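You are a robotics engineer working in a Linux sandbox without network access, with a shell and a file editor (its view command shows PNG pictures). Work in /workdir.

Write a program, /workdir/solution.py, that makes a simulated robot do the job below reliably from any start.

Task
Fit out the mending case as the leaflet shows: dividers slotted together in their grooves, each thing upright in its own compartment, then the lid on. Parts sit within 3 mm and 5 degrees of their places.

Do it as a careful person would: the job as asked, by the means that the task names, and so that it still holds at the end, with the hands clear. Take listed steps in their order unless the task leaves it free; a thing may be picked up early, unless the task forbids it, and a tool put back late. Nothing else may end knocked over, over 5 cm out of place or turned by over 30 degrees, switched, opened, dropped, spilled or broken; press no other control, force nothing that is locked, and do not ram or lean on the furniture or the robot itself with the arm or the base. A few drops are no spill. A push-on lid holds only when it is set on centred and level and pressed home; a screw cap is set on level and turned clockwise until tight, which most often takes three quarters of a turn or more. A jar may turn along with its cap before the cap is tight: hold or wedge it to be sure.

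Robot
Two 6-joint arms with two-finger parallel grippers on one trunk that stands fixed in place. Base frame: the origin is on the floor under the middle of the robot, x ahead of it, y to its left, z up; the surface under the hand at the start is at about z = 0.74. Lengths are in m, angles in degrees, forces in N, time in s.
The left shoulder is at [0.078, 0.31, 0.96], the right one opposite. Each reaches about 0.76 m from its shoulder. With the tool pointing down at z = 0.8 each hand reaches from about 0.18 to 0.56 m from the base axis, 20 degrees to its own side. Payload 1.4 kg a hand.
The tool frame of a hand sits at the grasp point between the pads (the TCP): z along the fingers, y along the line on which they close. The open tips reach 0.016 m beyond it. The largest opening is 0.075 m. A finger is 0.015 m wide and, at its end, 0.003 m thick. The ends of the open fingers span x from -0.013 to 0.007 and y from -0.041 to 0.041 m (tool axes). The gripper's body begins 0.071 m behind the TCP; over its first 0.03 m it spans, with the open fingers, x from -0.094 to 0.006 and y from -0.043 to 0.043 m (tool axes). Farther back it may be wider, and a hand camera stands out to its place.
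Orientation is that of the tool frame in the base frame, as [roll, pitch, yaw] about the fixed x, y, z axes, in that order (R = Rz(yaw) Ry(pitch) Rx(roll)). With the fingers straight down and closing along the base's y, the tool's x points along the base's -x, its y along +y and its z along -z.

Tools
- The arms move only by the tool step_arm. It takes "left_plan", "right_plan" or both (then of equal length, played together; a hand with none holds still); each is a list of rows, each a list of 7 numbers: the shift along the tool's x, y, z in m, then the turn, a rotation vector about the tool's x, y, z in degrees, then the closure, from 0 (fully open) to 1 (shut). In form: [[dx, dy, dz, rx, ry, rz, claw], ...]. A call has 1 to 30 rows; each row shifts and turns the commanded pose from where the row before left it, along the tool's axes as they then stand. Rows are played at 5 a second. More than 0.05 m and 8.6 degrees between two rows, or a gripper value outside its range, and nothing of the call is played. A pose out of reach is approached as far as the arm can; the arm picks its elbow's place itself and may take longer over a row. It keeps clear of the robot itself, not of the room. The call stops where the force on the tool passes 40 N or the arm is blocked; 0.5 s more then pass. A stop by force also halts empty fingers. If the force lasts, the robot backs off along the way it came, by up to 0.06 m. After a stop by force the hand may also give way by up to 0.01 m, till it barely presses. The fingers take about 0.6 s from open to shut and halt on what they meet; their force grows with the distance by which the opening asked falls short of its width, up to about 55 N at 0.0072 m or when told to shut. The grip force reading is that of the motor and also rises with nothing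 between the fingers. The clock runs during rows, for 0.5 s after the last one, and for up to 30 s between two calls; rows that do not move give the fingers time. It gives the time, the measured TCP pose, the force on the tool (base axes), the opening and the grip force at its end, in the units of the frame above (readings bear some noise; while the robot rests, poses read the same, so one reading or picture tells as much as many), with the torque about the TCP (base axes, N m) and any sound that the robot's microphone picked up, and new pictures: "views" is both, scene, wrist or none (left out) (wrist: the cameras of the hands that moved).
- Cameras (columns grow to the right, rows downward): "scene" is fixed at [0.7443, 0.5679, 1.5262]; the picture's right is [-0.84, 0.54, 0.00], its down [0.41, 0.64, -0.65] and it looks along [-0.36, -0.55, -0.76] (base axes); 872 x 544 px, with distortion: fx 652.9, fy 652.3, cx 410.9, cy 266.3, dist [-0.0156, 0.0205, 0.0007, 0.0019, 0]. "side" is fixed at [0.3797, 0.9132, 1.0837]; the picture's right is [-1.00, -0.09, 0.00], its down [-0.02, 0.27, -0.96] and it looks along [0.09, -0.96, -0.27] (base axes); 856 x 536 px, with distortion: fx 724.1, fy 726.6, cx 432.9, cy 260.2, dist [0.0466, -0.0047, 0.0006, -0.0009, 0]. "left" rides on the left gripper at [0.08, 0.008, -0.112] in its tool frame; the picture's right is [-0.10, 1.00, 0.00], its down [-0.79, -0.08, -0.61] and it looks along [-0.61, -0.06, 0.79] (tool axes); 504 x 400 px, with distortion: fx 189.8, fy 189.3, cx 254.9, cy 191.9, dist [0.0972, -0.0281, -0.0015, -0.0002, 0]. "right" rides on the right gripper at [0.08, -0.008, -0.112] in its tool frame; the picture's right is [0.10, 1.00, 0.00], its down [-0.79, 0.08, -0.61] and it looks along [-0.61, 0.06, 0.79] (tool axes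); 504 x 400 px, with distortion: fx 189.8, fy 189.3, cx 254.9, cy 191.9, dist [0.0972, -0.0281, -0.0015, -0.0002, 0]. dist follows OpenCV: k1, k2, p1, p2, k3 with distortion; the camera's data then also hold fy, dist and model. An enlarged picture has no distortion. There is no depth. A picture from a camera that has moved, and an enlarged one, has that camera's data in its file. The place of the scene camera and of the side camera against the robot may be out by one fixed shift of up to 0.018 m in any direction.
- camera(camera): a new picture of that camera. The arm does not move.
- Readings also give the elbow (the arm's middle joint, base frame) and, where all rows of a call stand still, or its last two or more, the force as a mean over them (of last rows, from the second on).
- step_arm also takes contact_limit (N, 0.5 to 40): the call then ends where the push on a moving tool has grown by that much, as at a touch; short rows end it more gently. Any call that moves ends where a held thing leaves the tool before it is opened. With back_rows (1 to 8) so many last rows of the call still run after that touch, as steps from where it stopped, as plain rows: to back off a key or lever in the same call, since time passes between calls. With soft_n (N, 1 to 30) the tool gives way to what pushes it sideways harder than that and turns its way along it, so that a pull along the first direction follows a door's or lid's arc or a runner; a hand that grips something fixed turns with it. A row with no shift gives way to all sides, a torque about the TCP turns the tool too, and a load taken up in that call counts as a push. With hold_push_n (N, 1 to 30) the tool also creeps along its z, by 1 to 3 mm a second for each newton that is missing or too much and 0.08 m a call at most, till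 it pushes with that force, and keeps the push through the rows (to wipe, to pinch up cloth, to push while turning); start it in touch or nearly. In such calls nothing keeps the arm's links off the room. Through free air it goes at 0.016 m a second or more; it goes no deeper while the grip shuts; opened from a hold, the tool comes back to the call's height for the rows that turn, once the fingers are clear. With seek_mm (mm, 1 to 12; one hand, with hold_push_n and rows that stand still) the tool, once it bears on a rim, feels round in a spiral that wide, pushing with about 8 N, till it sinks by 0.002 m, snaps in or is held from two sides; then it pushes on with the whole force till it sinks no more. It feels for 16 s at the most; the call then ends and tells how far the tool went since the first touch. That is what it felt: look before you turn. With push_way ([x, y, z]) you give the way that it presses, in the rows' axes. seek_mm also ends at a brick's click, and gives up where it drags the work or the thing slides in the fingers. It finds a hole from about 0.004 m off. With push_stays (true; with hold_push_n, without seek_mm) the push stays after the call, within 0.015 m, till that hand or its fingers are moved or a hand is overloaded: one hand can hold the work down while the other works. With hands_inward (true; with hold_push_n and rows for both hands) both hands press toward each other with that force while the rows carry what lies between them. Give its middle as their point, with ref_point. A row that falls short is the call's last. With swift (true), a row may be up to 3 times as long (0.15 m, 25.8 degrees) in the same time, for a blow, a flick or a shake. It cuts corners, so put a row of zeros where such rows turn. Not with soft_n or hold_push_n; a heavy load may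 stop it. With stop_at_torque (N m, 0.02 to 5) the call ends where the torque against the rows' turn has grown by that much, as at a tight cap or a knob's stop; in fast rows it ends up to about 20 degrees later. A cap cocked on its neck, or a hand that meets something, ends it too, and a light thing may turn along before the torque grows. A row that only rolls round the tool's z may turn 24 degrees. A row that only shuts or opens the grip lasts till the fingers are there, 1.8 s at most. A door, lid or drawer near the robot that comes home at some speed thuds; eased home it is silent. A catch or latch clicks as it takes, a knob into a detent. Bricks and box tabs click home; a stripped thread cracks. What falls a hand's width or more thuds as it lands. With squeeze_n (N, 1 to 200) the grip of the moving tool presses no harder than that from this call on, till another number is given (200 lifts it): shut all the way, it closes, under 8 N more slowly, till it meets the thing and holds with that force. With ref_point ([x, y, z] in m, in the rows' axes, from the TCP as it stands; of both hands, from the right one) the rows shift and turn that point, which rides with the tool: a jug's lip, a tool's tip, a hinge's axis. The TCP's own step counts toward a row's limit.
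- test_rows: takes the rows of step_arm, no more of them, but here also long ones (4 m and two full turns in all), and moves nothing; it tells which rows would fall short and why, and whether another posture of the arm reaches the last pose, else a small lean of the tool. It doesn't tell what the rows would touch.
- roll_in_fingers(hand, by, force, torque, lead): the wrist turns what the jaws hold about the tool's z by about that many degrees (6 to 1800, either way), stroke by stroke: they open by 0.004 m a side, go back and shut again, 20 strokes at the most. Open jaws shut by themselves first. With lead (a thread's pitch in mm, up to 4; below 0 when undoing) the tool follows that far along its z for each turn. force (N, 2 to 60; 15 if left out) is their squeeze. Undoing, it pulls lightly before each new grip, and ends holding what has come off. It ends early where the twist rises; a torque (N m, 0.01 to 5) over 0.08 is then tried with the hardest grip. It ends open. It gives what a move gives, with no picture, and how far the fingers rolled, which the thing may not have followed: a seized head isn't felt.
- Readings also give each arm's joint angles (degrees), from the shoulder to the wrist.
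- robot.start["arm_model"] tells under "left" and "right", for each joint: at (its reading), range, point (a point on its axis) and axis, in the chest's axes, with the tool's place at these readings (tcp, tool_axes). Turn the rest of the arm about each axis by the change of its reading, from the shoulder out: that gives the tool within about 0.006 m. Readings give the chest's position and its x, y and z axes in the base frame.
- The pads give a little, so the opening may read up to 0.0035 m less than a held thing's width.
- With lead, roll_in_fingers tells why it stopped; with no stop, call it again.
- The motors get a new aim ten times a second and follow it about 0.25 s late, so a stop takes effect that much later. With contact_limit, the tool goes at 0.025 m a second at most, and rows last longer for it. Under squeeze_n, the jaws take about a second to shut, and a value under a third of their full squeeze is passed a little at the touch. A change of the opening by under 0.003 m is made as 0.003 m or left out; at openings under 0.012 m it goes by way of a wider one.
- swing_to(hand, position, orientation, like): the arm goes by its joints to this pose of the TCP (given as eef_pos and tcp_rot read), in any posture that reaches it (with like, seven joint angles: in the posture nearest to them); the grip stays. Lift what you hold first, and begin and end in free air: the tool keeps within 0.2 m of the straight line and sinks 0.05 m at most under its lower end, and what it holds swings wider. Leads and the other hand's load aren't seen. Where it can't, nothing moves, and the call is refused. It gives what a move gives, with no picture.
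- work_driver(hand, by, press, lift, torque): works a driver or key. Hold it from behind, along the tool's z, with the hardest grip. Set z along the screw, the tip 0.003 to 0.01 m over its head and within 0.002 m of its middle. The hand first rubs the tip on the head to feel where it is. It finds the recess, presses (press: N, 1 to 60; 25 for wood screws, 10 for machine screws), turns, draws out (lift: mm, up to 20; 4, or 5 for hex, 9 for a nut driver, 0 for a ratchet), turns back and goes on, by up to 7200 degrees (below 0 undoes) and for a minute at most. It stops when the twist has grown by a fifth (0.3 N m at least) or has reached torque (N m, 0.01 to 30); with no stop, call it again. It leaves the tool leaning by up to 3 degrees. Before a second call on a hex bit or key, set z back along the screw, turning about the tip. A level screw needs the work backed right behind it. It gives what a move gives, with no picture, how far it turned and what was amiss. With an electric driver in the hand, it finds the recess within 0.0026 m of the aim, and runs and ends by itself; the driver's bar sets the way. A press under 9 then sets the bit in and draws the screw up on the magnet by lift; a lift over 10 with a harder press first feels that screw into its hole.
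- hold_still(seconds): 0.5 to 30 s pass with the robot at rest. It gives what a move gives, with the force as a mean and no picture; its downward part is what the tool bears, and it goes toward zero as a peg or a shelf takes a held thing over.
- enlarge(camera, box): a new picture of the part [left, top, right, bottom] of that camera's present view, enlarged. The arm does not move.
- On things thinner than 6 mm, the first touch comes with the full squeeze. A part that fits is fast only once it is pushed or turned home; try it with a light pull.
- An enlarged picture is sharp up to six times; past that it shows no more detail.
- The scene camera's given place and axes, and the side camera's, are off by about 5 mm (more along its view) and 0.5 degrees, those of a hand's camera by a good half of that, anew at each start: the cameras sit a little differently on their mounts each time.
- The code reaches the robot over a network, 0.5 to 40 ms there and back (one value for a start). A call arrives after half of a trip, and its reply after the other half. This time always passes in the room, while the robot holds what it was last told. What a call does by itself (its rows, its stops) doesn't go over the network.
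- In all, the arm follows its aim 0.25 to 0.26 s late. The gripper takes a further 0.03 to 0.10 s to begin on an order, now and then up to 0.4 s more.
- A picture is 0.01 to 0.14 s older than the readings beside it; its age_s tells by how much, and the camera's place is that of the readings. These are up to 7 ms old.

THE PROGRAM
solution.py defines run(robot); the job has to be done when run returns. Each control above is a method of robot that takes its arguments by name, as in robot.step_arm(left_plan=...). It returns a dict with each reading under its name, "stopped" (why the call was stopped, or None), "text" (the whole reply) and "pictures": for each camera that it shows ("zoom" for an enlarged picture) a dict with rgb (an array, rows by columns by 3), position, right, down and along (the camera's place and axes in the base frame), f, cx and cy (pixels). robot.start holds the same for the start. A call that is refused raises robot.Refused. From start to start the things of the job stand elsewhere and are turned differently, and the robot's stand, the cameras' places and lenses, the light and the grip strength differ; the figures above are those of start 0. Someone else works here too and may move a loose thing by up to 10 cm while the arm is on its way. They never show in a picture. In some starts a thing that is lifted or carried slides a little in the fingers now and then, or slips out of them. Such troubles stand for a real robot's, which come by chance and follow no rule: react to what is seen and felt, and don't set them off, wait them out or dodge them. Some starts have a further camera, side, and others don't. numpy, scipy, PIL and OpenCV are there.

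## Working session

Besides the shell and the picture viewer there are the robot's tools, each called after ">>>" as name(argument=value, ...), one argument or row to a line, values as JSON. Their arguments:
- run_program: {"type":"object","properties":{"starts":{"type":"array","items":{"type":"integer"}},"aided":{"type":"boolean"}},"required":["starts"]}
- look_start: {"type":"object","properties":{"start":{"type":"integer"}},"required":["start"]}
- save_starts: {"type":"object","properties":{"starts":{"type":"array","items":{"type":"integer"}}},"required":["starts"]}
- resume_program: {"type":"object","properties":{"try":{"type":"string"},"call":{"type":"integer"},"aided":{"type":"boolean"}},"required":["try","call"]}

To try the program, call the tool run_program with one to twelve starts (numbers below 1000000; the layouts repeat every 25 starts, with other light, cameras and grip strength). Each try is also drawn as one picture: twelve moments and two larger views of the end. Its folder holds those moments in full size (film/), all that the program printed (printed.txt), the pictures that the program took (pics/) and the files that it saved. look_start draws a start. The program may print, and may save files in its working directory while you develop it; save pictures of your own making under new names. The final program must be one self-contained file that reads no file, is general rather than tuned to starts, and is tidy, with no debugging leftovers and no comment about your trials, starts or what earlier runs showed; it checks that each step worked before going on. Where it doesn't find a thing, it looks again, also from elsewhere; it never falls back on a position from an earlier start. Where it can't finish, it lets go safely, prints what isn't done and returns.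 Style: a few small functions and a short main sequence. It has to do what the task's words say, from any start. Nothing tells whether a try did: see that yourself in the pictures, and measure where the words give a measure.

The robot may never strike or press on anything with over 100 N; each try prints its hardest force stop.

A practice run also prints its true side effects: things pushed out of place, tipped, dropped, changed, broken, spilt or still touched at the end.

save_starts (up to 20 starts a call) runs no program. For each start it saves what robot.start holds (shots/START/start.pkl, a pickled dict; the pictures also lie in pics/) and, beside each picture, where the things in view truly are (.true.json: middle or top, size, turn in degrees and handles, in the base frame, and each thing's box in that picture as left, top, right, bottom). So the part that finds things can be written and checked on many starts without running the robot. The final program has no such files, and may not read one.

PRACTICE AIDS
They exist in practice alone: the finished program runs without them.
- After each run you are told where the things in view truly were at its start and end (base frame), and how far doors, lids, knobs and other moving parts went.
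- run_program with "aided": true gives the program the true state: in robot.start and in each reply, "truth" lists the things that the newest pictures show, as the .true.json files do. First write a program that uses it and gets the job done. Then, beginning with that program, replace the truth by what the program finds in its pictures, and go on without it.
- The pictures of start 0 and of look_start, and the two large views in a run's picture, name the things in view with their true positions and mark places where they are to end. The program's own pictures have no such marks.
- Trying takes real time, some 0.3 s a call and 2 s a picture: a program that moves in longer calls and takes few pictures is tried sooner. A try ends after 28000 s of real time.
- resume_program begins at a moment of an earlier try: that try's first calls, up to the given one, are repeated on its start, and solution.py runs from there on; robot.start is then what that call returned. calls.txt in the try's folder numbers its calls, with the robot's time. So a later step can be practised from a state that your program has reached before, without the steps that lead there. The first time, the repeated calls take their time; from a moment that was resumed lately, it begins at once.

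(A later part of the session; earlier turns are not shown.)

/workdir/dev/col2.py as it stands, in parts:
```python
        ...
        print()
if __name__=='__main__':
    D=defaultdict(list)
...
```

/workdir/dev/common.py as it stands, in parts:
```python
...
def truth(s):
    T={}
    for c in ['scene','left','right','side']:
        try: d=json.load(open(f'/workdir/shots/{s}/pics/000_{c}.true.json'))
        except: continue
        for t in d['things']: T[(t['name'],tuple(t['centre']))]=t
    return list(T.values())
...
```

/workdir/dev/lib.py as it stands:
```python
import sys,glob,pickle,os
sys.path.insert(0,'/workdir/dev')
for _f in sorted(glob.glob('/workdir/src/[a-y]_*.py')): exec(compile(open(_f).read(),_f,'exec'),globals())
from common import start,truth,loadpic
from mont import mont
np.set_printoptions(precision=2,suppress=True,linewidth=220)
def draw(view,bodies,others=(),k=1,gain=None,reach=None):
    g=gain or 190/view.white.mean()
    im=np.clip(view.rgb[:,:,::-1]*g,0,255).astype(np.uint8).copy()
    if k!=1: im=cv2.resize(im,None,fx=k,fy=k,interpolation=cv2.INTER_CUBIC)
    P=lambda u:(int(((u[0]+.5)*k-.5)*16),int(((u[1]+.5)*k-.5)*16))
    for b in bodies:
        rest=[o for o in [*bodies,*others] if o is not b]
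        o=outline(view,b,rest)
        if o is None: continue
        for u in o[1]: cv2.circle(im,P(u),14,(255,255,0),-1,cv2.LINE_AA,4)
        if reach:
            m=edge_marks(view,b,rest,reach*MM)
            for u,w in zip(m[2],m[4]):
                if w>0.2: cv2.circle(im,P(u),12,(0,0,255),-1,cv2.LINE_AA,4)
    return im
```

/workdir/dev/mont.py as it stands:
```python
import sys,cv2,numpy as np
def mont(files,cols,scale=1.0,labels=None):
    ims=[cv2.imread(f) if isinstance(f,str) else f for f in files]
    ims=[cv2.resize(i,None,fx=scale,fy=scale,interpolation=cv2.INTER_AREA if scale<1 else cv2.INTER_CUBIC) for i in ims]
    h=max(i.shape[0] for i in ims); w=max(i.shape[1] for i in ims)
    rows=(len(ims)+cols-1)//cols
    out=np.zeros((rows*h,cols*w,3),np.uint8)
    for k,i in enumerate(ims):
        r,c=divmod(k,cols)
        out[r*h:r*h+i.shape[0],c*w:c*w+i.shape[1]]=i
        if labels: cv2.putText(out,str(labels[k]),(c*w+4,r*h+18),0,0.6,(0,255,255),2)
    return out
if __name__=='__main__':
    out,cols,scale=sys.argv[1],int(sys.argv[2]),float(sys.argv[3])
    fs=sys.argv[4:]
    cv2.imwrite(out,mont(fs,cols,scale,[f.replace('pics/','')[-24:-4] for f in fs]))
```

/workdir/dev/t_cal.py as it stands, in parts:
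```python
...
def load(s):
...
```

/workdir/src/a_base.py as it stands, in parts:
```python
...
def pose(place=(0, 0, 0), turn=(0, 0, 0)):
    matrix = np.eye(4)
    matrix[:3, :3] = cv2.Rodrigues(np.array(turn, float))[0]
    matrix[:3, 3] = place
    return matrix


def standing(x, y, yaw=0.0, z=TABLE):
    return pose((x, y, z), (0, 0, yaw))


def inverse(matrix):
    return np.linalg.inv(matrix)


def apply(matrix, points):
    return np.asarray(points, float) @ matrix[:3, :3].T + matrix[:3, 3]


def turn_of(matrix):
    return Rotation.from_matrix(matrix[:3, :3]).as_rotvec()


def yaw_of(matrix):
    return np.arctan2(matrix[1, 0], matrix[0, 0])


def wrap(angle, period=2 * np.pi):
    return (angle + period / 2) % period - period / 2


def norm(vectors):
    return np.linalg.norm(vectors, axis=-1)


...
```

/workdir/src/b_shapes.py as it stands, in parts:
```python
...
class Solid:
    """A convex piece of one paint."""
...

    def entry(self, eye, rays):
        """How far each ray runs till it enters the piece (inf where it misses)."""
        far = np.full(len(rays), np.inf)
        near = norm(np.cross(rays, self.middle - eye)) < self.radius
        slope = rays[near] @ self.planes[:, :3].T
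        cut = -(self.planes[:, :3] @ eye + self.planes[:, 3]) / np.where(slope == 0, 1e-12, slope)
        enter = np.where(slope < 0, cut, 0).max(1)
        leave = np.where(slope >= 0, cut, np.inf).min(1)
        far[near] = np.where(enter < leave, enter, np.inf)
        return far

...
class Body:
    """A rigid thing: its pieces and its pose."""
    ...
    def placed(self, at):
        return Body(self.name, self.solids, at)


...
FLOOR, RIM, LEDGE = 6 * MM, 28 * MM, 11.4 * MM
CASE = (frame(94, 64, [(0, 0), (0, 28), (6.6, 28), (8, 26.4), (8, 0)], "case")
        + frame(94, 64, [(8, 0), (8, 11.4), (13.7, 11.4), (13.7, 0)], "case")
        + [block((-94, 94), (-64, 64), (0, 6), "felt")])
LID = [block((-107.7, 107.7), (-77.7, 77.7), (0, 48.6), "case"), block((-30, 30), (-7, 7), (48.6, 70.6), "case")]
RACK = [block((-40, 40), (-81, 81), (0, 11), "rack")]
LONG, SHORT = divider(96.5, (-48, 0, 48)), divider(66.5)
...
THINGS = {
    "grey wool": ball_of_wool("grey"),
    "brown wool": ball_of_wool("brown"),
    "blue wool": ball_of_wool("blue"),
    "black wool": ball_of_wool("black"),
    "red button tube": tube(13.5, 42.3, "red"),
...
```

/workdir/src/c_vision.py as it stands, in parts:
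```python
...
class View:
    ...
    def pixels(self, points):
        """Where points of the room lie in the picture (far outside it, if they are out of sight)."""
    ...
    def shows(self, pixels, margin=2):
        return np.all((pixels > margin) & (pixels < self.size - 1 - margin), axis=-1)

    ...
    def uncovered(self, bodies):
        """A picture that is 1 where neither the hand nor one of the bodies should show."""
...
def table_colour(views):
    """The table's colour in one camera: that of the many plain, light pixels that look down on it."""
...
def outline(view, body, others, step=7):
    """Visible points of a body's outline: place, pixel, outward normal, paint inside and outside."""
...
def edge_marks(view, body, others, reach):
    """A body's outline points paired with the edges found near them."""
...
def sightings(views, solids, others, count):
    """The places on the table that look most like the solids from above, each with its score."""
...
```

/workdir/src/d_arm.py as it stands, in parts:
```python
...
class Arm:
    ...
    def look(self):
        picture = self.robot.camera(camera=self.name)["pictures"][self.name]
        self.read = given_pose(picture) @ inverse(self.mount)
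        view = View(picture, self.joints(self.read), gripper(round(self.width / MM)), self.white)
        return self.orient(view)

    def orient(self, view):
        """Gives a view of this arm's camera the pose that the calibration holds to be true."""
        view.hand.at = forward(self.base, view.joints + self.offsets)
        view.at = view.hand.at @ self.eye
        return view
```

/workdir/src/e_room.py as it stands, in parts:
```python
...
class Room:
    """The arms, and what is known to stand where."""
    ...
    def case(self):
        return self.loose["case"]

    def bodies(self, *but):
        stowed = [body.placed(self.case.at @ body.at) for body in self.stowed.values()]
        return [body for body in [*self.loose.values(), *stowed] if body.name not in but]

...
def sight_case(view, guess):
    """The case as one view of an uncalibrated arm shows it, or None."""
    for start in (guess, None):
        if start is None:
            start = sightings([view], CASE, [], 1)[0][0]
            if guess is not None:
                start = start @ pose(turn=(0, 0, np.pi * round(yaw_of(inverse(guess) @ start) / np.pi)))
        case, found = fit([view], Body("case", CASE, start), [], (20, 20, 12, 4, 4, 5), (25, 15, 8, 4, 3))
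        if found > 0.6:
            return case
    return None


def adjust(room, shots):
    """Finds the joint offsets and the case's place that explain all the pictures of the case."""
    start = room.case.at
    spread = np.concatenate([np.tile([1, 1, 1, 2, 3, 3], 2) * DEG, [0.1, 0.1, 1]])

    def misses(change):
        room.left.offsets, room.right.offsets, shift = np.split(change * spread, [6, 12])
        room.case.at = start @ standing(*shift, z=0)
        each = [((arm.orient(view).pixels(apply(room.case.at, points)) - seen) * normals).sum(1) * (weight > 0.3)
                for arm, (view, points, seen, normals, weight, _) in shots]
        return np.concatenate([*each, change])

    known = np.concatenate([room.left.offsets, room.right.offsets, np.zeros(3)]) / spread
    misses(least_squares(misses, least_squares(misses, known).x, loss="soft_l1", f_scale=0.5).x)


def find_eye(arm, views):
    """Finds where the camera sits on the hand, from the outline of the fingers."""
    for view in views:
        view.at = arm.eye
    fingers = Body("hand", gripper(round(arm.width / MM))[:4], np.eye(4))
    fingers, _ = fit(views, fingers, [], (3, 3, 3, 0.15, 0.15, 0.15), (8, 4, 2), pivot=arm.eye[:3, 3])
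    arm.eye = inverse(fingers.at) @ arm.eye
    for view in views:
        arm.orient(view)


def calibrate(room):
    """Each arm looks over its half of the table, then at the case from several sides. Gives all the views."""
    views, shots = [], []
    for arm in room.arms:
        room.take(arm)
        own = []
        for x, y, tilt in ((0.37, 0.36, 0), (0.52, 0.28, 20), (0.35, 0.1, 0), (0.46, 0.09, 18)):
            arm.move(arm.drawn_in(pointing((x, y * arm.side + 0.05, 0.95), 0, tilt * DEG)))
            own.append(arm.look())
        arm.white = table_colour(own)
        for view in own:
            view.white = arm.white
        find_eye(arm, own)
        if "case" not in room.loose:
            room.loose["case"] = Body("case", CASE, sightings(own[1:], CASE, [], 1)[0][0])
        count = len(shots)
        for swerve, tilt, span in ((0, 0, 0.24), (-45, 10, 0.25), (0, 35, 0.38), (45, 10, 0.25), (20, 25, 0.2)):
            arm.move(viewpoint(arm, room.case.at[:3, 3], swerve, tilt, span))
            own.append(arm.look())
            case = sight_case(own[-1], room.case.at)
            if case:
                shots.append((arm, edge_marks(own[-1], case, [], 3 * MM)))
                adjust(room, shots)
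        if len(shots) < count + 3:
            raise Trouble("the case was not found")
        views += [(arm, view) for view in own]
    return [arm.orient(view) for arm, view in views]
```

```bash
cd /workdir && python3 - <<'EOF'
s=open('src/e_room.py').read()
a=s.index('def adjust(');b=s.index('def find_eye')
s=s[:a]+'''def adjust(room, shots):
    """Finds the joint offsets and the case's place that best explain where each camera saw the case."""
    start = room.case.at
    spread = np.concatenate([np.tile([0.7, 0.7, 0.7, 2.5, 2.5, 3], 2) * DEG, [0.1, 0.1, 1]])

    def misses(change):
        room.left.offsets, room.right.offsets, shift = np.split(change * spread, [6, 12])
        room.case.at = start @ standing(*shift, z=0)
        gaps = [inverse(room.case.at) @ arm.orient(view).at @ seen for arm, view, seen in shots]
        return np.concatenate([change, *(gap[:3, 3] / (1.2 * MM) for gap in gaps),
                               *(turn_of(gap) / (0.5, 0.5, 0.3) / DEG for gap in gaps)])

    misses(least_squares(misses, np.zeros(15)).x)


'''+s[b:]
s=s.replace("shots.append((arm, edge_marks(own[-1], case, [], 3 * MM)))","shots.append((arm, own[-1], inverse(own[-1].at) @ case.at))")
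s=s.replace("(25, 15, 8, 4, 3))","(25, 15, 8, 4, 3, 2))")
open('src/e_room.py','w').write(s)
EOF
cat > /tmp/a.py <<'EOF'
from lib import *
from wrap import *
from col2 import bodies
import time
class R: pass
for s in(0,2,10,12,19,21):
    L=pickle.load(open(f'runs/010_start{s}/log.pkl','rb'));r=R();r.start=L[0][2];room=Room(r);shots=[];views=[]
    for arm,n in zip(room.arms,(4,3)):
        own=[]
        for _,kw,rep in L[1:]:
            if arm.name in rep['pictures']:
                r.camera=lambda camera:rep;own.append(arm.look())
        arm.white=table_colour(own[:n])
        for v in own: v.white=arm.white
        find_eye(arm,own[:n])
        if 'case' not in room.loose: room.loose['case']=Body('case',CASE,sightings(own[1:n],CASE,[],1)[0][0])
        for v in own[n:]:
            arm.orient(v);c=sight_case(v,room.case.at)
            if c: shots.append((arm,v,inverse(v.at)@c.at));adjust(room,shots)
        views+=[(arm,v) for v in own]
    views=[a.orient(v) for a,v in views]
    B=bodies(truth(s));G=np.array([np.r_[g[:3,3]*1000,turn_of(g)/DEG] for g in(inverse(room.case.at)@v.at@seen for a,v,seen in shots)])
    print(s,len(shots),room.left.offsets/DEG,room.right.offsets/DEG,'case err',(room.case.at-B[0].at)[:2,3]*1000,'%.1f'%(wrap(yaw_of(room.case.at)-yaw_of(B[0].at),np.pi)/DEG),'mean',G.mean(0)[2:5],'sd',G.std(0))
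    pickle.dump((views,room.case.at),open(f'/tmp/views{s}.pkl','wb'))
EOF
dev/py /tmp/a.py
```

```text
0 10 [ 1.25  0.3  -0.25  2.75 -0.58  1.38] [ 0.3   0.26 -0.34 -0.37 -2.03 -1.95] case err [-2.55  9.44] 1.4 mean [-0.11  0.05  0.02] sd [0.88 1.88 1.23 0.54 0.3  0.07]
2 10 [ 0.96  0.27 -0.21  2.57 -2.   -1.09] [ 1.15 -0.01 -0.37 -0.55 -0.3  -1.12] case err [-4.67 14.56] 1.5 mean [-0.08  0.14  0.07] sd [0.77 1.04 2.03 0.37 0.26 0.12]
10 9 [ 0.91 -0.04 -0.17  0.15 -0.25 -4.27] [ 0.57 -0.2  -0.13 -1.17  0.19  1.09] case err [3.67 7.15] 1.0 mean [-0.05 -0.04 -0.02] sd [0.92 1.07 0.63 0.16 0.25 0.16]
12 10 [-1.51 -0.1  -0.47 -1.78  0.58  0.24] [-2.34  0.76 -0.54  2.83 -0.99 -4.59] case err [  4.94 -15.88] -2.6 mean [-0.03 -0.   -0.05] sd [0.87 0.92 0.83 0.23 0.14 0.18]
19 10 [ 0.74 -0.02 -0.13 -0.17 -0.63  1.26] [ 1.67  0.01 -0.53 -2.23  2.55  1.22] case err [8.06 8.43] 0.7 mean [-0.08  0.12  0.05] sd [1.16 1.23 1.07 0.15 0.27 0.14]
21 10 [-1.45  0.05 -0.55 -1.77  1.34  1.17] [-1.27  0.56 -0.17  2.51  1.73 -4.83] case err [  3.97 -19.36] -1.3 mean [-0.06 -0.01 -0.02] sd [0.73 1.07 1.19 0.27 0.23 0.18]
```

```bash
cd /workdir && cat >> /tmp/a.py <<'EOF'
    T=B[0].at@pose(turn=(0,0,np.pi*round(yaw_of(inverse(B[0].at)@room.case.at)/np.pi)))
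    for arm in room.arms:
        def res(z,raw=False):
            arm.offsets=z[:6]*DEG;C=T@pose(turn=(0,0,z[6]*DEG));g=[inverse(C)@arm.orient(v).at@seen for a,v,seen in shots if a is arm]
            G=np.array([np.r_[x[:3,3]*1000,turn_of(x)/DEG] for x in g])
            return G if raw else np.r_[z[:6]/3,z[6]/.3,(G/(1.2,1.2,1.2,.5,.5,.3)).ravel()]
        r=least_squares(res,np.zeros(7));print('      ',r.x,'+-',np.sqrt(np.diag(np.linalg.inv(r.jac.T@r.jac)))[:6],'rms',np.sqrt((res(r.x,True)**2).mean(0)))
EOF
dev/py /tmp/a.py | grep -v 'case err'
```

```text
       [ 0.47  0.96 -1.16  2.51 -0.45  1.86  0.11] +- [0.15 0.31 0.55 0.41 0.22 0.31] rms [1.24 2.8  0.92 0.96 0.45 0.05]
       [-0.55  0.15 -0.41  0.27 -1.93 -1.63  0.2 ] +- [0.13 0.34 0.67 0.49 0.23 0.29] rms [1.1  1.45 2.14 0.53 0.14 0.1 ]
       [-0.41  0.99 -1.17  2.17 -1.94 -1.   -0.01] +- [0.15 0.31 0.57 0.42 0.23 0.3 ] rms [1.17 1.97 1.63 0.86 0.32 0.1 ]
       [ 0.08 -1.09  1.15 -0.59 -0.18 -0.9   0.13] +- [0.13 0.44 0.92 0.63 0.22 0.29] rms [1.13 1.33 3.46 0.48 0.29 0.13]
       [ 0.21 -0.21  0.01  0.34 -0.16 -4.06  0.08] +- [0.13 0.36 0.71 0.53 0.22 0.28] rms [0.82 1.1  0.92 0.2  0.3  0.12]
       [ 0.46 -2.44  3.69 -2.55  0.52  1.67  0.23] +- [0.16 0.61 1.3  0.89 0.29 0.32] rms [1.84 0.82 1.23 0.27 0.11 0.21]
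       [-0.18 -0.68  0.07 -0.77  0.27 -0.69 -0.22] +- [0.15 0.31 0.57 0.42 0.23 0.3 ] rms [0.72 1.75 3.3  1.09 0.23 0.13]
       [-1.13  2.47 -3.52  3.93 -1.35 -5.36 -0.46] +- [0.12 0.41 0.86 0.62 0.23 0.29] rms [1.25 1.66 1.09 0.46 0.31 0.26]
       [-0.23 -0.46  0.38  0.09 -0.65  1.09 -0.14] +- [0.14 0.39 0.81 0.58 0.25 0.3 ] rms [0.86 1.01 1.56 0.13 0.12 0.08]
       [ 1.49 -1.79  2.05 -2.3   2.75  1.52  0.12] +- [0.13 0.41 0.85 0.61 0.24 0.29] rms [2.75 1.53 2.62 0.61 0.25 0.17]
       [ 0.19 -0.81  0.4  -0.84  1.36  1.52 -0.01] +- [0.14 0.34 0.64 0.48 0.23 0.29] rms [1.88 0.63 3.71 0.21 1.04 0.07]
       [ 0.32  1.84 -2.09  2.58  1.69 -4.77  0.23] +- [0.11 0.39 0.79 0.56 0.19 0.28] rms [1.65 2.74 1.23 0.67 0.47 0.24]
```

```bash
cd /workdir && cat > dev/err4.py <<'EOF'
from lib import *
from col2 import bodies
class R: pass
D={}
for s,f in [(1,'runs/005_start1')]+[(s,f'runs/010_start{s}') for s in(0,2,10,12,19,21)]:
    L=pickle.load(open(f+'/log.pkl','rb'));r=R();r.start=L[0][2];room=Room(r);T=bodies(truth(s))[0].at
    for arm in room.arms:
        own=[]
        for _,kw,rep in L[1:]:
            if arm.name in rep.get('pictures',{}):
                r.camera=lambda camera:rep;own.append(arm.look())
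        arm.white=table_colour(own)
        for v in own: v.white=arm.white
        find_eye(arm,own[:6]);S=[]
        for v in own:
            arm.orient(v);c=sight_case(v,T)
            if c:
                o=outline(v,c,[]);S.append((v.joints,inverse(v.at)@c.at,len(o[0])))
        D[s,arm.name]=(arm.base,arm.eye,T,S);print(s,arm.name,len(S),len(own),(arm.eye-arm.mount)[:3,3]*1000)
pickle.dump(D,open('dev/err4.pkl','wb'))
EOF
dev/py dev/err4.py; cat > dev/err5.py <<'EOF'
from lib import *
D=pickle.load(open('dev/err4.pkl','rb'))
def fw(base,j,e):
    turn,sh,el,pi,sw,ro=j
    return (pose(base+e[:3]*MM,(e[3]*DEG,e[4]*DEG,0))@pose(turn=(0,0,turn))@pose((0.02+e[5]*MM,0,0),(0,sh,0))@pose((0,0,UPPER_ARM+e[6]*MM),(0,el-BEND,0))@pose((0,0,FOREARM+e[7]*MM),(0,pi+BEND,0))
      @pose((0,0,WRIST+e[8]*MM),(sw,0,0))@pose(turn=(0,0,ro))@pose(TOOL+e[9:12]*MM,e[12:15]*DEG))
def sag(base,j,e):
    # horizontal lever of the hand about shoulder and elbow
    sh,el,pi=j[1:4];a=UPPER_ARM*np.sin(sh);b=FOREARM*np.sin(sh+el-BEND);c=0.13*np.sin(sh+el+pi)
    return j+np.array([0,e[15]*(1.3*a+b+c*.6)/.5,e[16]*(b+c*.7)/.3,e[17]*c/.13,e[18]*np.sin(j[4])*np.cos(sh+el+pi),0])*DEG
names='bx by bz brx bry r0 L1 L2 L3 tx ty tz trx try trz s2 s3 s4 s5'.split()
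def run(free,show=False):
    tot=0;N=0;idx=[names.index(n) for n in free.split()]
    sig=np.array([8,8,8,1,1,8,8,8,8,8,8,8,1,1,1,2,2,2,2.])[idx]
    for (s,h),(base,eye,T,S) in D.items():
        def res(z,raw=False):
            e=np.zeros(19);e[idx]=z[7:];C=T@pose(turn=(0,0,z[6]*DEG))
            g=[inverse(C)@fw(base,sag(base,j+z[:6]*DEG,e),e)@eye@seen for j,seen,n in S]
            G=np.array([np.r_[x[:3,3]*1000,turn_of(x)/DEG] for x in g])
            return G if raw else np.r_[z[:6]/3,z[6]/.3,z[7:]/sig,(G/(1.2,1.2,1.2,.5,.5,.3)).ravel()]
        r=least_squares(res,np.zeros(7+len(idx)),loss='soft_l1',f_scale=1.5);tot+=2*r.cost;N+=6*len(S)
        if show: print(s,h[0],r.x.round(1),'rms',np.sqrt((res(r.x,True)**2).mean(0)).round(1))
    print('%-30s'%free,'%.0f / %d'%(tot,N))
if __name__=='__main__':
  for f in('','bx by','bz','brx bry','r0','L1 L2','L3','tx ty tz','trx try trz','s2 s3','s4 s5','bx by bz','bx by bz brx bry','s2 s3 s4 s5'): run(f)
EOF
dev/py dev/err5.py
```

```text
1 left 22 22 [ 4.02 -2.47 -0.63]
1 right 22 22 [-0.19 -0.03 -3.78]
0 left 9 9 [ 2.83 -1.54 -0.14]
0 right 8 8 [-1.33 -0.02 -0.65]
2 left 9 9 [-0.36  3.19  0.06]
2 right 8 8 [1.51 0.65 1.07]
10 left 9 9 [-3.68 -1.33  4.69]
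10 right 7 7 [2.   0.69 0.79]
12 left 9 9 [-1.4  -0.61 -3.44]
12 right 8 8 [-2.37  0.2   2.53]
19 left 9 9 [-1.81  0.46 -0.72]
19 right 8 8 [-5.95  0.97  7.78]
21 left 9 9 [-1.13 -0.43 -3.23]
21 right 8 8 [-4.52  1.39  3.8 ]
                               1496 / 870
bx by                          1133 / 870
bz                             1487 / 870
brx bry                        1333 / 870
r0                             1230 / 870
L1 L2                          1163 / 870
L3                             1358 / 870
tx ty tz                       1246 / 870
trx try trz                    1351 / 870
s2 s3                          1203 / 870
s4 s5                          1346 / 870
bx by bz                       1118 / 870
bx by bz brx bry               958 / 870
s2 s3 s4 s5                    1134 / 870
```

```bash
cd /workdir && dev/py - <<'EOF'
from err5 import *
run('bx by bz brx bry',True)
run('bx by bz brx bry s2 s3 s4 s5',True)
for f in('bx by bz brx bry tx ty tz trx try trz','bx by bz brx bry L1 L2 L3','r0 L1 L2 L3 tx ty tz trx try trz',' '.join(names)): run(f)
EOF
```

```text
1 l [ 0.3  1.3  0.8 -1.   0.5  2.1 -0.1 -2.6 -3.9  3.  -0.5 -1.5] rms [1.6 1.  0.9 0.7 0.8 0.5]
1 r [-0.8  0.9  1.3 -0.5 -2.9 -4.1  0.   0.8  0.5  0.3  0.5 -1.5] rms [1.6 1.1 0.6 0.6 0.3 0.3]
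0 l [-0.1  1.7 -0.5  2.5  0.3  1.1  0.1  7.7  3.3  3.4  0.6 -1.1] rms [1.7 2.2 1.1 0.6 0.3 0.2]
0 r [-1.   2.   0.4 -2.  -2.7 -1.5  0.1 -8.  -1.   9.  -0.3 -1.5] rms [1.6 1.4 1.4 0.3 0.1 0.1]
2 l [-0.8  0.7 -0.1  1.9 -1.7 -1.6  0.1  6.4  2.6  6.8  0.4  0.2] rms [2.3 1.9 4.1 0.7 0.5 0.3]
2 r [-0.2  1.  -0.5 -0.8 -0.9 -0.6  0.  -6.2 -3.9  2.7 -0.2 -1. ] rms [1.  1.  2.3 0.6 0.3 0.3]
10 l [-0.3  1.4 -1.   0.7 -0.  -4.6  0.1 -2.   6.  -1.4  0.  -1.1] rms [0.6 1.9 0.6 0.3 0.5 0.4]
10 r [ -0.3   1.9  -1.4  -1.7  -0.4   1.6   0.1 -14.3  -2.8   7.4  -0.4  -0.9] rms [0.9 1.7 0.9 0.5 0.2 0.3]
12 l [  0.4   1.1  -1.3  -1.2   0.7  -0.4  -0.  -11.8  -0.2  -2.7  -0.1  -1. ] rms [0.8 1.1 0.5 0.2 0.2 0.2]
12 r [-0.5  1.8 -2.8  4.  -1.6 -4.9 -0.1  6.8 -3.   1.2 -0.6 -0.3] rms [2.  1.7 1.7 0.7 0.2 0.2]
19 l [ 0.4  1.4 -0.4 -0.5  0.1  1.3 -0.1 -6.9 -2.2  4.9  0.3 -1. ] rms [1.2 1.7 1.  0.4 0.2 0.1]
19 r [  0.8   3.   -1.3  -2.9   2.3   1.    0.1 -16.5  -1.5   7.9   0.5  -1.5] rms [1.  1.5 1.1 0.3 0.4 0.5]
21 l [  0.1   1.3  -2.1  -1.    2.1   1.    0.  -12.4   7.3  -1.    0.8  -0.8] rms [1.9 1.5 1.3 0.1 0.3 0.3]
21 r [-0.3  1.2 -0.4  1.4  1.1 -5.   0.1 -1.8  5.9 11.2 -1.   0. ] rms [3.3 6.1 4.6 0.6 0.6 0.3]
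bx by bz brx bry               958 / 870
1 l [ 0.2  0.1  0.3 -0.8  0.6  2.  -0.  -2.1 -2.9  1.6  0.  -1.   0.4  0.2  0.8  0.9] rms [1.1 0.7 0.8 0.7 0.8 0.5]
1 r [-0.7 -0.5  1.3 -0.6 -2.8 -4.  -0.   1.2  0.1  0.4  0.5 -1.4  1.1  0.1  0.2  1. ] rms [1.  0.7 0.5 0.6 0.5 0.3]
0 l [-0.1  2.  -0.9  2.9  0.2  1.2  0.1  6.9  2.9  1.3  0.3 -1.2  0.1 -0.6  1.6  0.2] rms [1.6 1.1 1.4 0.6 0.2 0.2]
0 r [-1.   0.8  0.4 -2.  -2.7 -1.5  0.1 -6.6 -0.2  7.7 -0.4 -1.3  0.5  0.6 -0.2 -0.6] rms [1.6 1.2 1.4 0.3 0.2 0. ]
2 l [-0.8 -0.8 -1.9  1.8 -1.7 -1.5  0.1  7.6  1.9  6.6  0.5  0.4  0.8  2.7 -0.4 -0.7] rms [2.5 2.  3.2 0.7 0.4 0.3]
2 r [ 0.1 -2.2 -1.5 -0.2 -0.6 -0.4 -0.  -2.  -2.9 -2.  -0.2 -0.6  1.6  2.  -0.7  0.6] rms [0.9 0.9 1.  0.5 0.3 0.3]
10 l [-0.3 -0.4  0.2  0.6  0.  -4.6  0.1  0.5  5.4 -4.3  0.2 -0.8  0.6 -0.6  0.7  0.3] rms [0.7 1.6 0.5 0.2 0.6 0.4]
10 r [ -0.2   0.2   0.2  -2.2  -0.3   1.6   0.1 -12.2  -2.1   6.3  -0.5  -0.7   0.7  -0.4   0.3   0. ] rms [1.1 1.6 0.9 0.4 0.2 0.3]
12 l [  0.4   0.3  -0.4  -1.    0.7  -0.4  -0.  -10.8  -0.6  -5.   -0.   -0.9   0.4  -1.    0.7   0.1] rms [0.9 0.6 0.6 0.2 0.2 0.2]
12 r [-0.5 -0.3 -3.4  4.1 -1.5 -4.9 -0.1  9.4 -1.6 -1.4 -0.7 -0.   0.9  1.6 -0.3 -0.5] rms [2.2 1.4 1.1 0.6 0.2 0.3]
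19 l [ 0.3  0.7 -0.4 -0.5 -0.   1.3 -0.1 -5.2 -2.4  3.7  0.2 -1.   0.3  0.6  0.1  0.8] rms [1.  1.4 1.  0.3 0.2 0.1]
19 r [  0.9   0.7   0.3  -3.2   2.5   1.1   0.  -12.6  -0.8   4.9   0.5  -1.2   0.9  -0.2   0.4   0.6] rms [1.1 1.3 0.8 0.2 0.4 0.4]
21 l [  0.2   2.   -3.   -0.9   2.1   1.    0.  -13.7   7.   -1.3   0.7  -0.9  -0.2   0.2   0.7  -0.3] rms [1.7 1.5 1.1 0.2 0.3 0.3]
21 r [-0.2 -3.  -0.1  1.7  1.2 -4.7  0.   4.8  9.   3.7 -1.   0.1  2.   1.7 -0.5  0.1] rms [2.8 7.3 3.9 0.6 0.4 0.3]
bx by bz brx bry s2 s3 s4 s5   834 / 870
bx by bz brx bry tx ty tz trx try trz 761 / 870
bx by bz brx bry L1 L2 L3      834 / 870
r0 L1 L2 L3 tx ty tz trx try trz 919 / 870
bx by bz brx bry r0 L1 L2 L3 tx ty tz trx try trz s2 s3 s4 s5 623 / 870
```

```bash
cd /workdir && cat >> src/e_room.py <<'EOF'


def racked(rack):
    """The rack with its dividers in place, as one list of solids."""
    return rack + [solid.moved(pose((0, y * MM, FLOOR))) for y, shape in zip(range(-70, 71, 35), [SHORT, LONG] * 3)
                   for solid in shape]
EOF
python3 - <<'EOF'
s=open('/workdir/src/b_shapes.py').read()
s=s.replace('''    def entry(self''','''    def moved(self, at):
        return Solid(apply(at, self.corners) / MM, self.paint)

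    def entry(self''')
open('/workdir/src/b_shapes.py','w').write(s)
EOF
cat > /tmp/b.py <<'EOF'
from lib import *
from col2 import bodies
import time
for s in(0,2,10,12,19,21):
    views,C=pickle.load(open(f'/tmp/views{s}.pkl','rb'));T={b.name:b for b in bodies(truth(s))};fix=T['mending case'].at@pose(turn=(0,0,np.pi*round(yaw_of(inverse(T['mending case'].at)@C)/np.pi)))@inverse(C)
    B=[Body('case',CASE,C)];t=time.time();print('--',s)
    for n,sol in [('lid',LID),('rack',racked(RACK))]+list(THINGS.items()):
        S=sightings(views,sol,B,2);at=S[0][0];b=Body(n,sol,at);B.append(b)
        e=((fix@at-T[n].at)[:2,3]*1000).round().tolist() if n in T else (fix@at)[:2,3].round(3).tolist()
        print('%s %.2f/%.2f %s;'%(n[:5],S[0][1],S[1][1],e),end=' ')
    print('%.1f s'%(time.time()-t))
EOF
sed -i 's/^import sys,glob,pickle,os/import sys,glob,pickle,os\n__name__=__name__/' dev/lib.py; dev/py /tmp/b.py
```

```text
-- 0
lid 0.19/0.18 [0.515, 0.302]; rack 0.23/0.18 [-3.0, -0.0]; grey  0.44/0.36 [-9.0, 114.0]; brown 0.41/0.21 [-3.0, 5.0]; blue  0.27/0.10 [-4.0, 1.0]; black 0.33/0.29 [-456.0, -349.0]; red b 0.34/0.13 [-0.0, -2.0]; white 0.71/0.32 [-2.0, 3.0]; green 0.27/0.19 [-0.0, -0.0]; needl 0.28/0.21 [1.0, 1.0]; pin p 0.21/0.10 [-3.0, 1.0]; wax 0.20/0.10 [-1.0, 4.0]; chalk 0.34/0.25 [0.356, -0.211]; stand 0.55/0.33 [0.369, -0.049]; thimb 0.21/0.14 [0.737, -0.07]; 6.7 s
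-- 2
lid 0.11/0.11 [0.67, 0.393]; rack 0.24/0.20 [-2.0, -1.0]; grey  0.52/0.49 [81.0, -358.0]; brown 0.43/0.26 [-0.0, -2.0]; blue  0.23/0.11 [-2.0, -2.0]; black 0.23/0.19 [206.0, 473.0]; red b 0.15/0.04 [0.0, 3.0]; white 0.70/0.46 [-0.0, 0.0]; green 0.38/0.07 [-6.0, 0.0]; needl 0.29/0.18 [-3.0, -4.0]; pin p 0.19/0.17 [-2.0, 1.0]; wax 0.16/0.11 [-5.0, -3.0]; chalk 0.48/0.24 [0.384, -0.125]; stand 0.52/0.35 [0.442, 0.018]; thimb 0.26/0.18 [0.45, 0.327]; 6.3 s
-- 10
lid 0.12/0.12 [0.613, 0.457]; rack 0.22/0.19 [-2.0, 1.0]; grey  0.38/0.35 [43.0, -646.0]; brown 0.46/0.32 [-2.0, -2.0]; blue  0.28/0.11 [-5.0, 1.0]; black 0.23/0.21 [170.0, 740.0]; red b 0.24/0.07 [-4.0, 2.0]; white 0.72/0.31 [-1.0, -1.0]; green 0.32/0.09 [-4.0, -4.0]; needl 0.38/0.16 [-5.0, 2.0]; pin p 0.26/0.09 [-4.0, -0.0]; wax 0.22/0.10 [-3.0, -8.0]; chalk 0.35/0.26 [0.517, 0.081]; stand 0.35/0.34 [0.768, 0.557]; thimb 0.21/0.20 [0.415, 0.266]; 5.8 s
-- 12
lid 0.23/0.21 [0.546, 0.344]; rack 0.24/0.19 [-1.0, -2.0]; grey  0.55/0.37 [-117.0, -174.0]; brown 0.37/0.18 [-5.0, -4.0]; blue  0.32/0.11 [-2.0, -6.0]; black 0.21/0.16 [318.0, 428.0]; red b 0.25/0.16 [-0.0, -1.0]; white 0.49/0.27 [-4.0, -3.0]; green 0.30/0.19 [-1.0, -11.0]; needl 0.41/0.19 [-1.0, 0.0]; pin p 0.09/0.08 [390.0, 78.0]; wax 0.26/0.14 [-7.0, -6.0]; chalk 0.32/0.23 [0.394, -0.2]; stand 0.54/0.45 [0.351, 0.153]; thimb 0.42/0.23 [0.74, 0.056]; 6.2 s
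-- 19
lid 0.21/0.19 [0.693, 0.245]; rack 0.27/0.24 [-3.0, 713.0]; grey  0.43/0.43 [-11.0, -117.0]; brown 0.38/0.33 [-3.0, 1.0]; blue  0.25/0.14 [-2.0, 0.0]; black 0.18/0.18 [355.0, 620.0]; red b 0.13/0.12 [70.0, 511.0]; white 0.74/0.68 [-220.0, -164.0]; green 0.46/0.08 [-3.0, 0.0]; needl 0.44/0.16 [-6.0, -3.0]; pin p 0.33/0.07 [-4.0, 1.0]; wax 0.20/0.11 [-9.0, -3.0]; chalk 0.45/0.26 [0.503, -0.128]; stand 0.47/0.36 [0.48, -0.025]; thimb 0.25/0.16 [0.526, -0.188]; 6.2 s
-- 21
lid 0.23/0.22 [0.558, 0.306]; rack 0.26/0.22 [-4.0, 1.0]; grey  0.52/0.34 [-77.0, -423.0]; brown 0.40/0.12 [-2.0, 2.0]; blue  0.24/0.10 [-10.0, 5.0]; black 0.14/0.12 [297.0, 567.0]; red b 0.23/0.10 [0.0, -4.0]; white 0.73/0.50 [-2.0, 3.0]; green 0.34/0.15 [-2.0, 3.0]; needl 0.39/0.19 [-8.0, 5.0]; pin p 0.24/0.08 [1.0, -1.0]; wax 0.24/0.10 [-2.0, -1.0]; chalk 0.42/0.25 [0.382, -0.121]; stand 0.48/0.40 [0.358, 0.248]; thimb 0.22/0.11 [0.772, -0.001]; 6.4 s
```

```bash
cd /workdir && cat > dev/col3.py <<'EOF'
from lib import *
from col2 import bodies
EXTRA={0:{'chalk':(.358,-.212),'stand':(.369,-.053),'thimble':(.375,-.131)},2:{'chalk':(.384,-.125),'stand':(.442,.018),'thimble':(.45,.327)},10:{'chalk':(.517,.081),'thimble':(.415,.266)},
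 12:{'chalk':(.394,-.2),'stand':(.351,.153)},19:{'chalk':(.503,-.128),'stand':(.48,-.025),'thimble':(.526,-.188)},21:{'chalk':(.382,-.121),'stand':(.358,.248)}}
def scene(s):
    views,C=pickle.load(open(f'/tmp/views{s}.pkl','rb'));B=bodies(truth(s));T=B[0].at
    fix=inverse(T@pose(turn=(0,0,np.pi*round(yaw_of(inverse(T)@C)/np.pi)))@inverse(C))
    B+=[Body(n,THINGS[n],standing(*p)) for n,p in EXTRA[s].items()]
    return views,[b.placed(fix@b.at) for b in B]
if __name__=='__main__':
  rows=[]
  for s in EXTRA:
    views,B=scene(s)
    for half in(views[:len(views)//2+1],views[len(views)//2+1:]):
      row=[]
      for n in THINGS:
        b=[b for b in B if b.name==n];tile=np.zeros((60,60,3),np.uint8)
        if b:
            P=b[0].at[:3,3]+(0,0,.025);c=[]
            for v in half:
                u=v.pixels(P[None])
                if v.shows(u,14)[0] and v.uncovered([])[int(u[0,1]),int(u[0,0])]: c.append((norm(P-v.at[:3,3]),v,u[0]))
            if c:
                d,v,u=min(c,key=lambda x:x[0]);k=int(0.03*190/d)
                tile=cv2.resize(cv2.getRectSubPix(np.clip(v.tones*1.7,0,255).astype(np.uint8),(2*k,2*k),tuple(u)),(60,60),interpolation=cv2.INTER_CUBIC)[:,:,::-1]
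        row.append(tile)
      rows.append(np.hstack(row))
  cv2.imwrite('view/m.png',cv2.resize(np.vstack(rows),None,fx=1.6,fy=1.6,interpolation=cv2.INTER_CUBIC))
EOF
dev/py dev/col3.py
```

```text
(no output)
```

View /workdir/view/m.png

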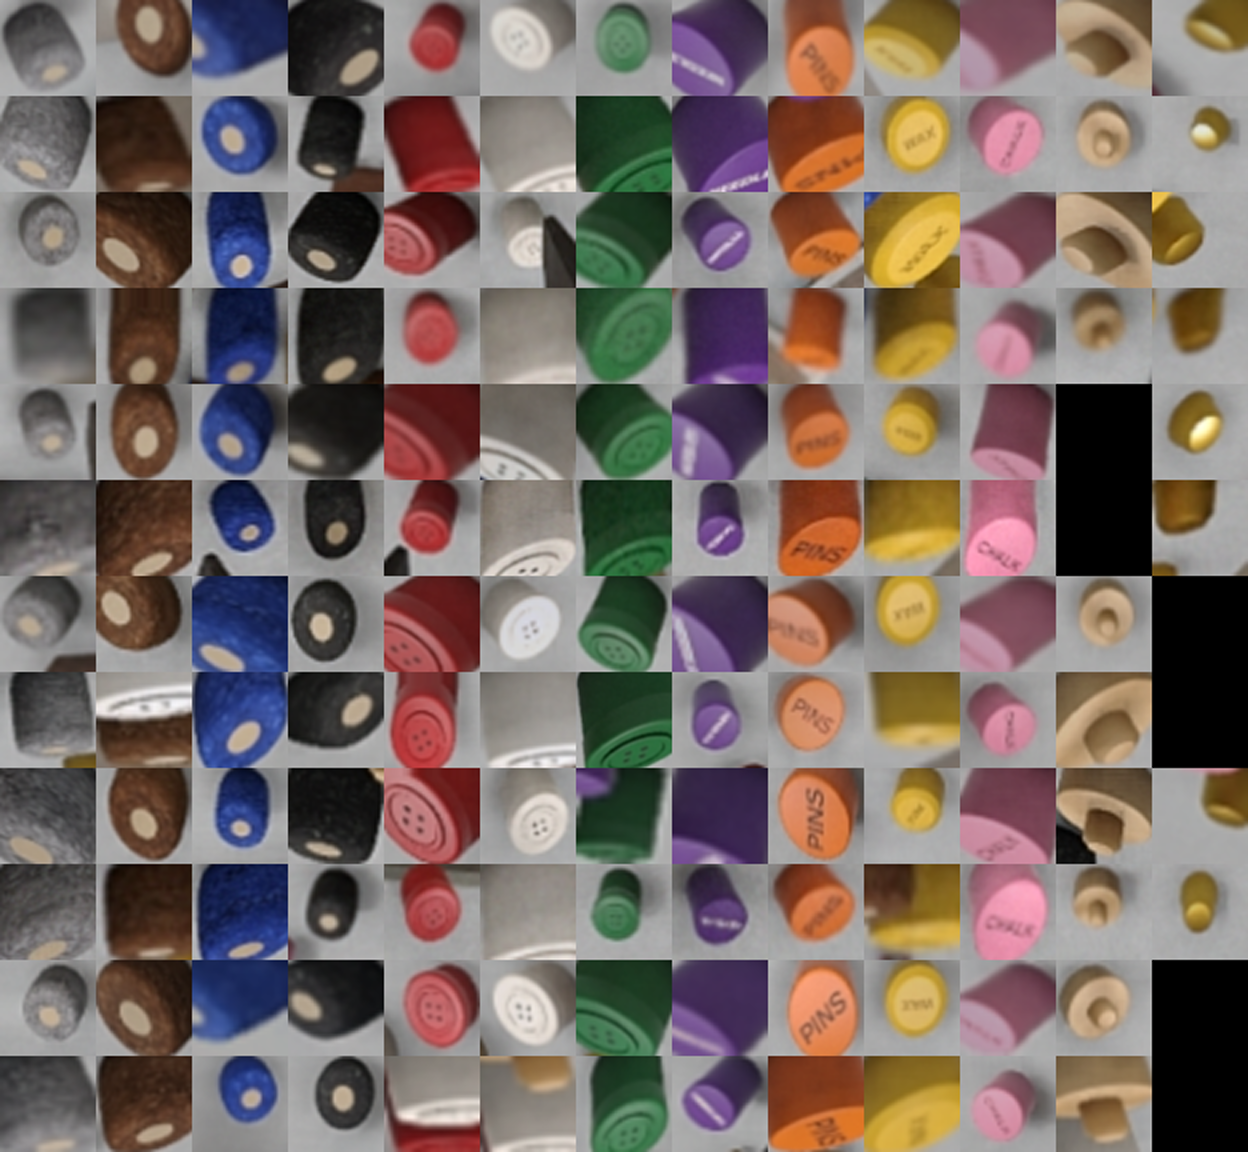

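```bash
cd /workdir; ls; ls src dev runs | head -80; wc -l src/*; cat solution.py
```

```text
dev
pics
runs
shots
solution.py
src
start0
view
dev:
__pycache__
col1.py
col2.py
col3.py
common.py
err1.pkl
err1.py
err2.py
err3.py
err4.pkl
err4.py
err5.py
exp0.py
fitcase.py
fitcase2.py
geo.py
kin.py
lib.py
mont.py
py
rect.py
t_cal.py
wrap.py

runs:
003_start1
004_start1
005_start1
006_start18
007_start18
008_start0
008_start12
008_start20
009_start0
009_start12
010_start0
010_start10
010_start12
010_start19
010_start2
010_start21

src:
a_base.py
b_shapes.py
c_vision.py
d_arm.py
e_room.py
   60 src/a_base.py
  127 src/b_shapes.py
  295 src/c_vision.py
  160 src/d_arm.py
  112 src/e_room.py
  754 total
import sys,os,time
sys.path.insert(0,'/workdir/dev')
from lib import *
from wrap import Log
def run(robot):
    robot=Log(robot)
    try:
        room=Room(robot);t=time.process_time()
        views=calibrate(room)
        print('cpu %.1f'%(time.process_time()-t),room.case.at[:2,3]*1000,yaw_of(room.case.at)/DEG)
        for a in room.arms: print(a.offsets/DEG,(a.eye-a.mount)[:3,3]*1000)
        rng=np.random.default_rng(1);rec=[]
        for a in room.arms[::-1]:
            room.take(a)
            for i in range(6):
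                g=pointing((rng.uniform(.36,.48),rng.uniform(-.05,.1),0.84),rng.uniform(-.6,.1)*a.side,rng.uniform(15,35)*DEG);E=[]
                a.move(raised(g,0.05),raised(g,0.015));E.append((a.at-raised(g,0.015))[:3,3])
                g=pose(np.append(rng.normal(size=2)*1.5*MM,0))@g
                for k in range(3): a.move(g,pace=.01);E.append((a.at-g)[:3,3])
                g=raised(g,-0.008);a.move(g,pace=.01);E.append((a.at-g)[:3,3])
                rec.append(E)
        np.save('servo.npy',rec)
    finally: robot.save()
```

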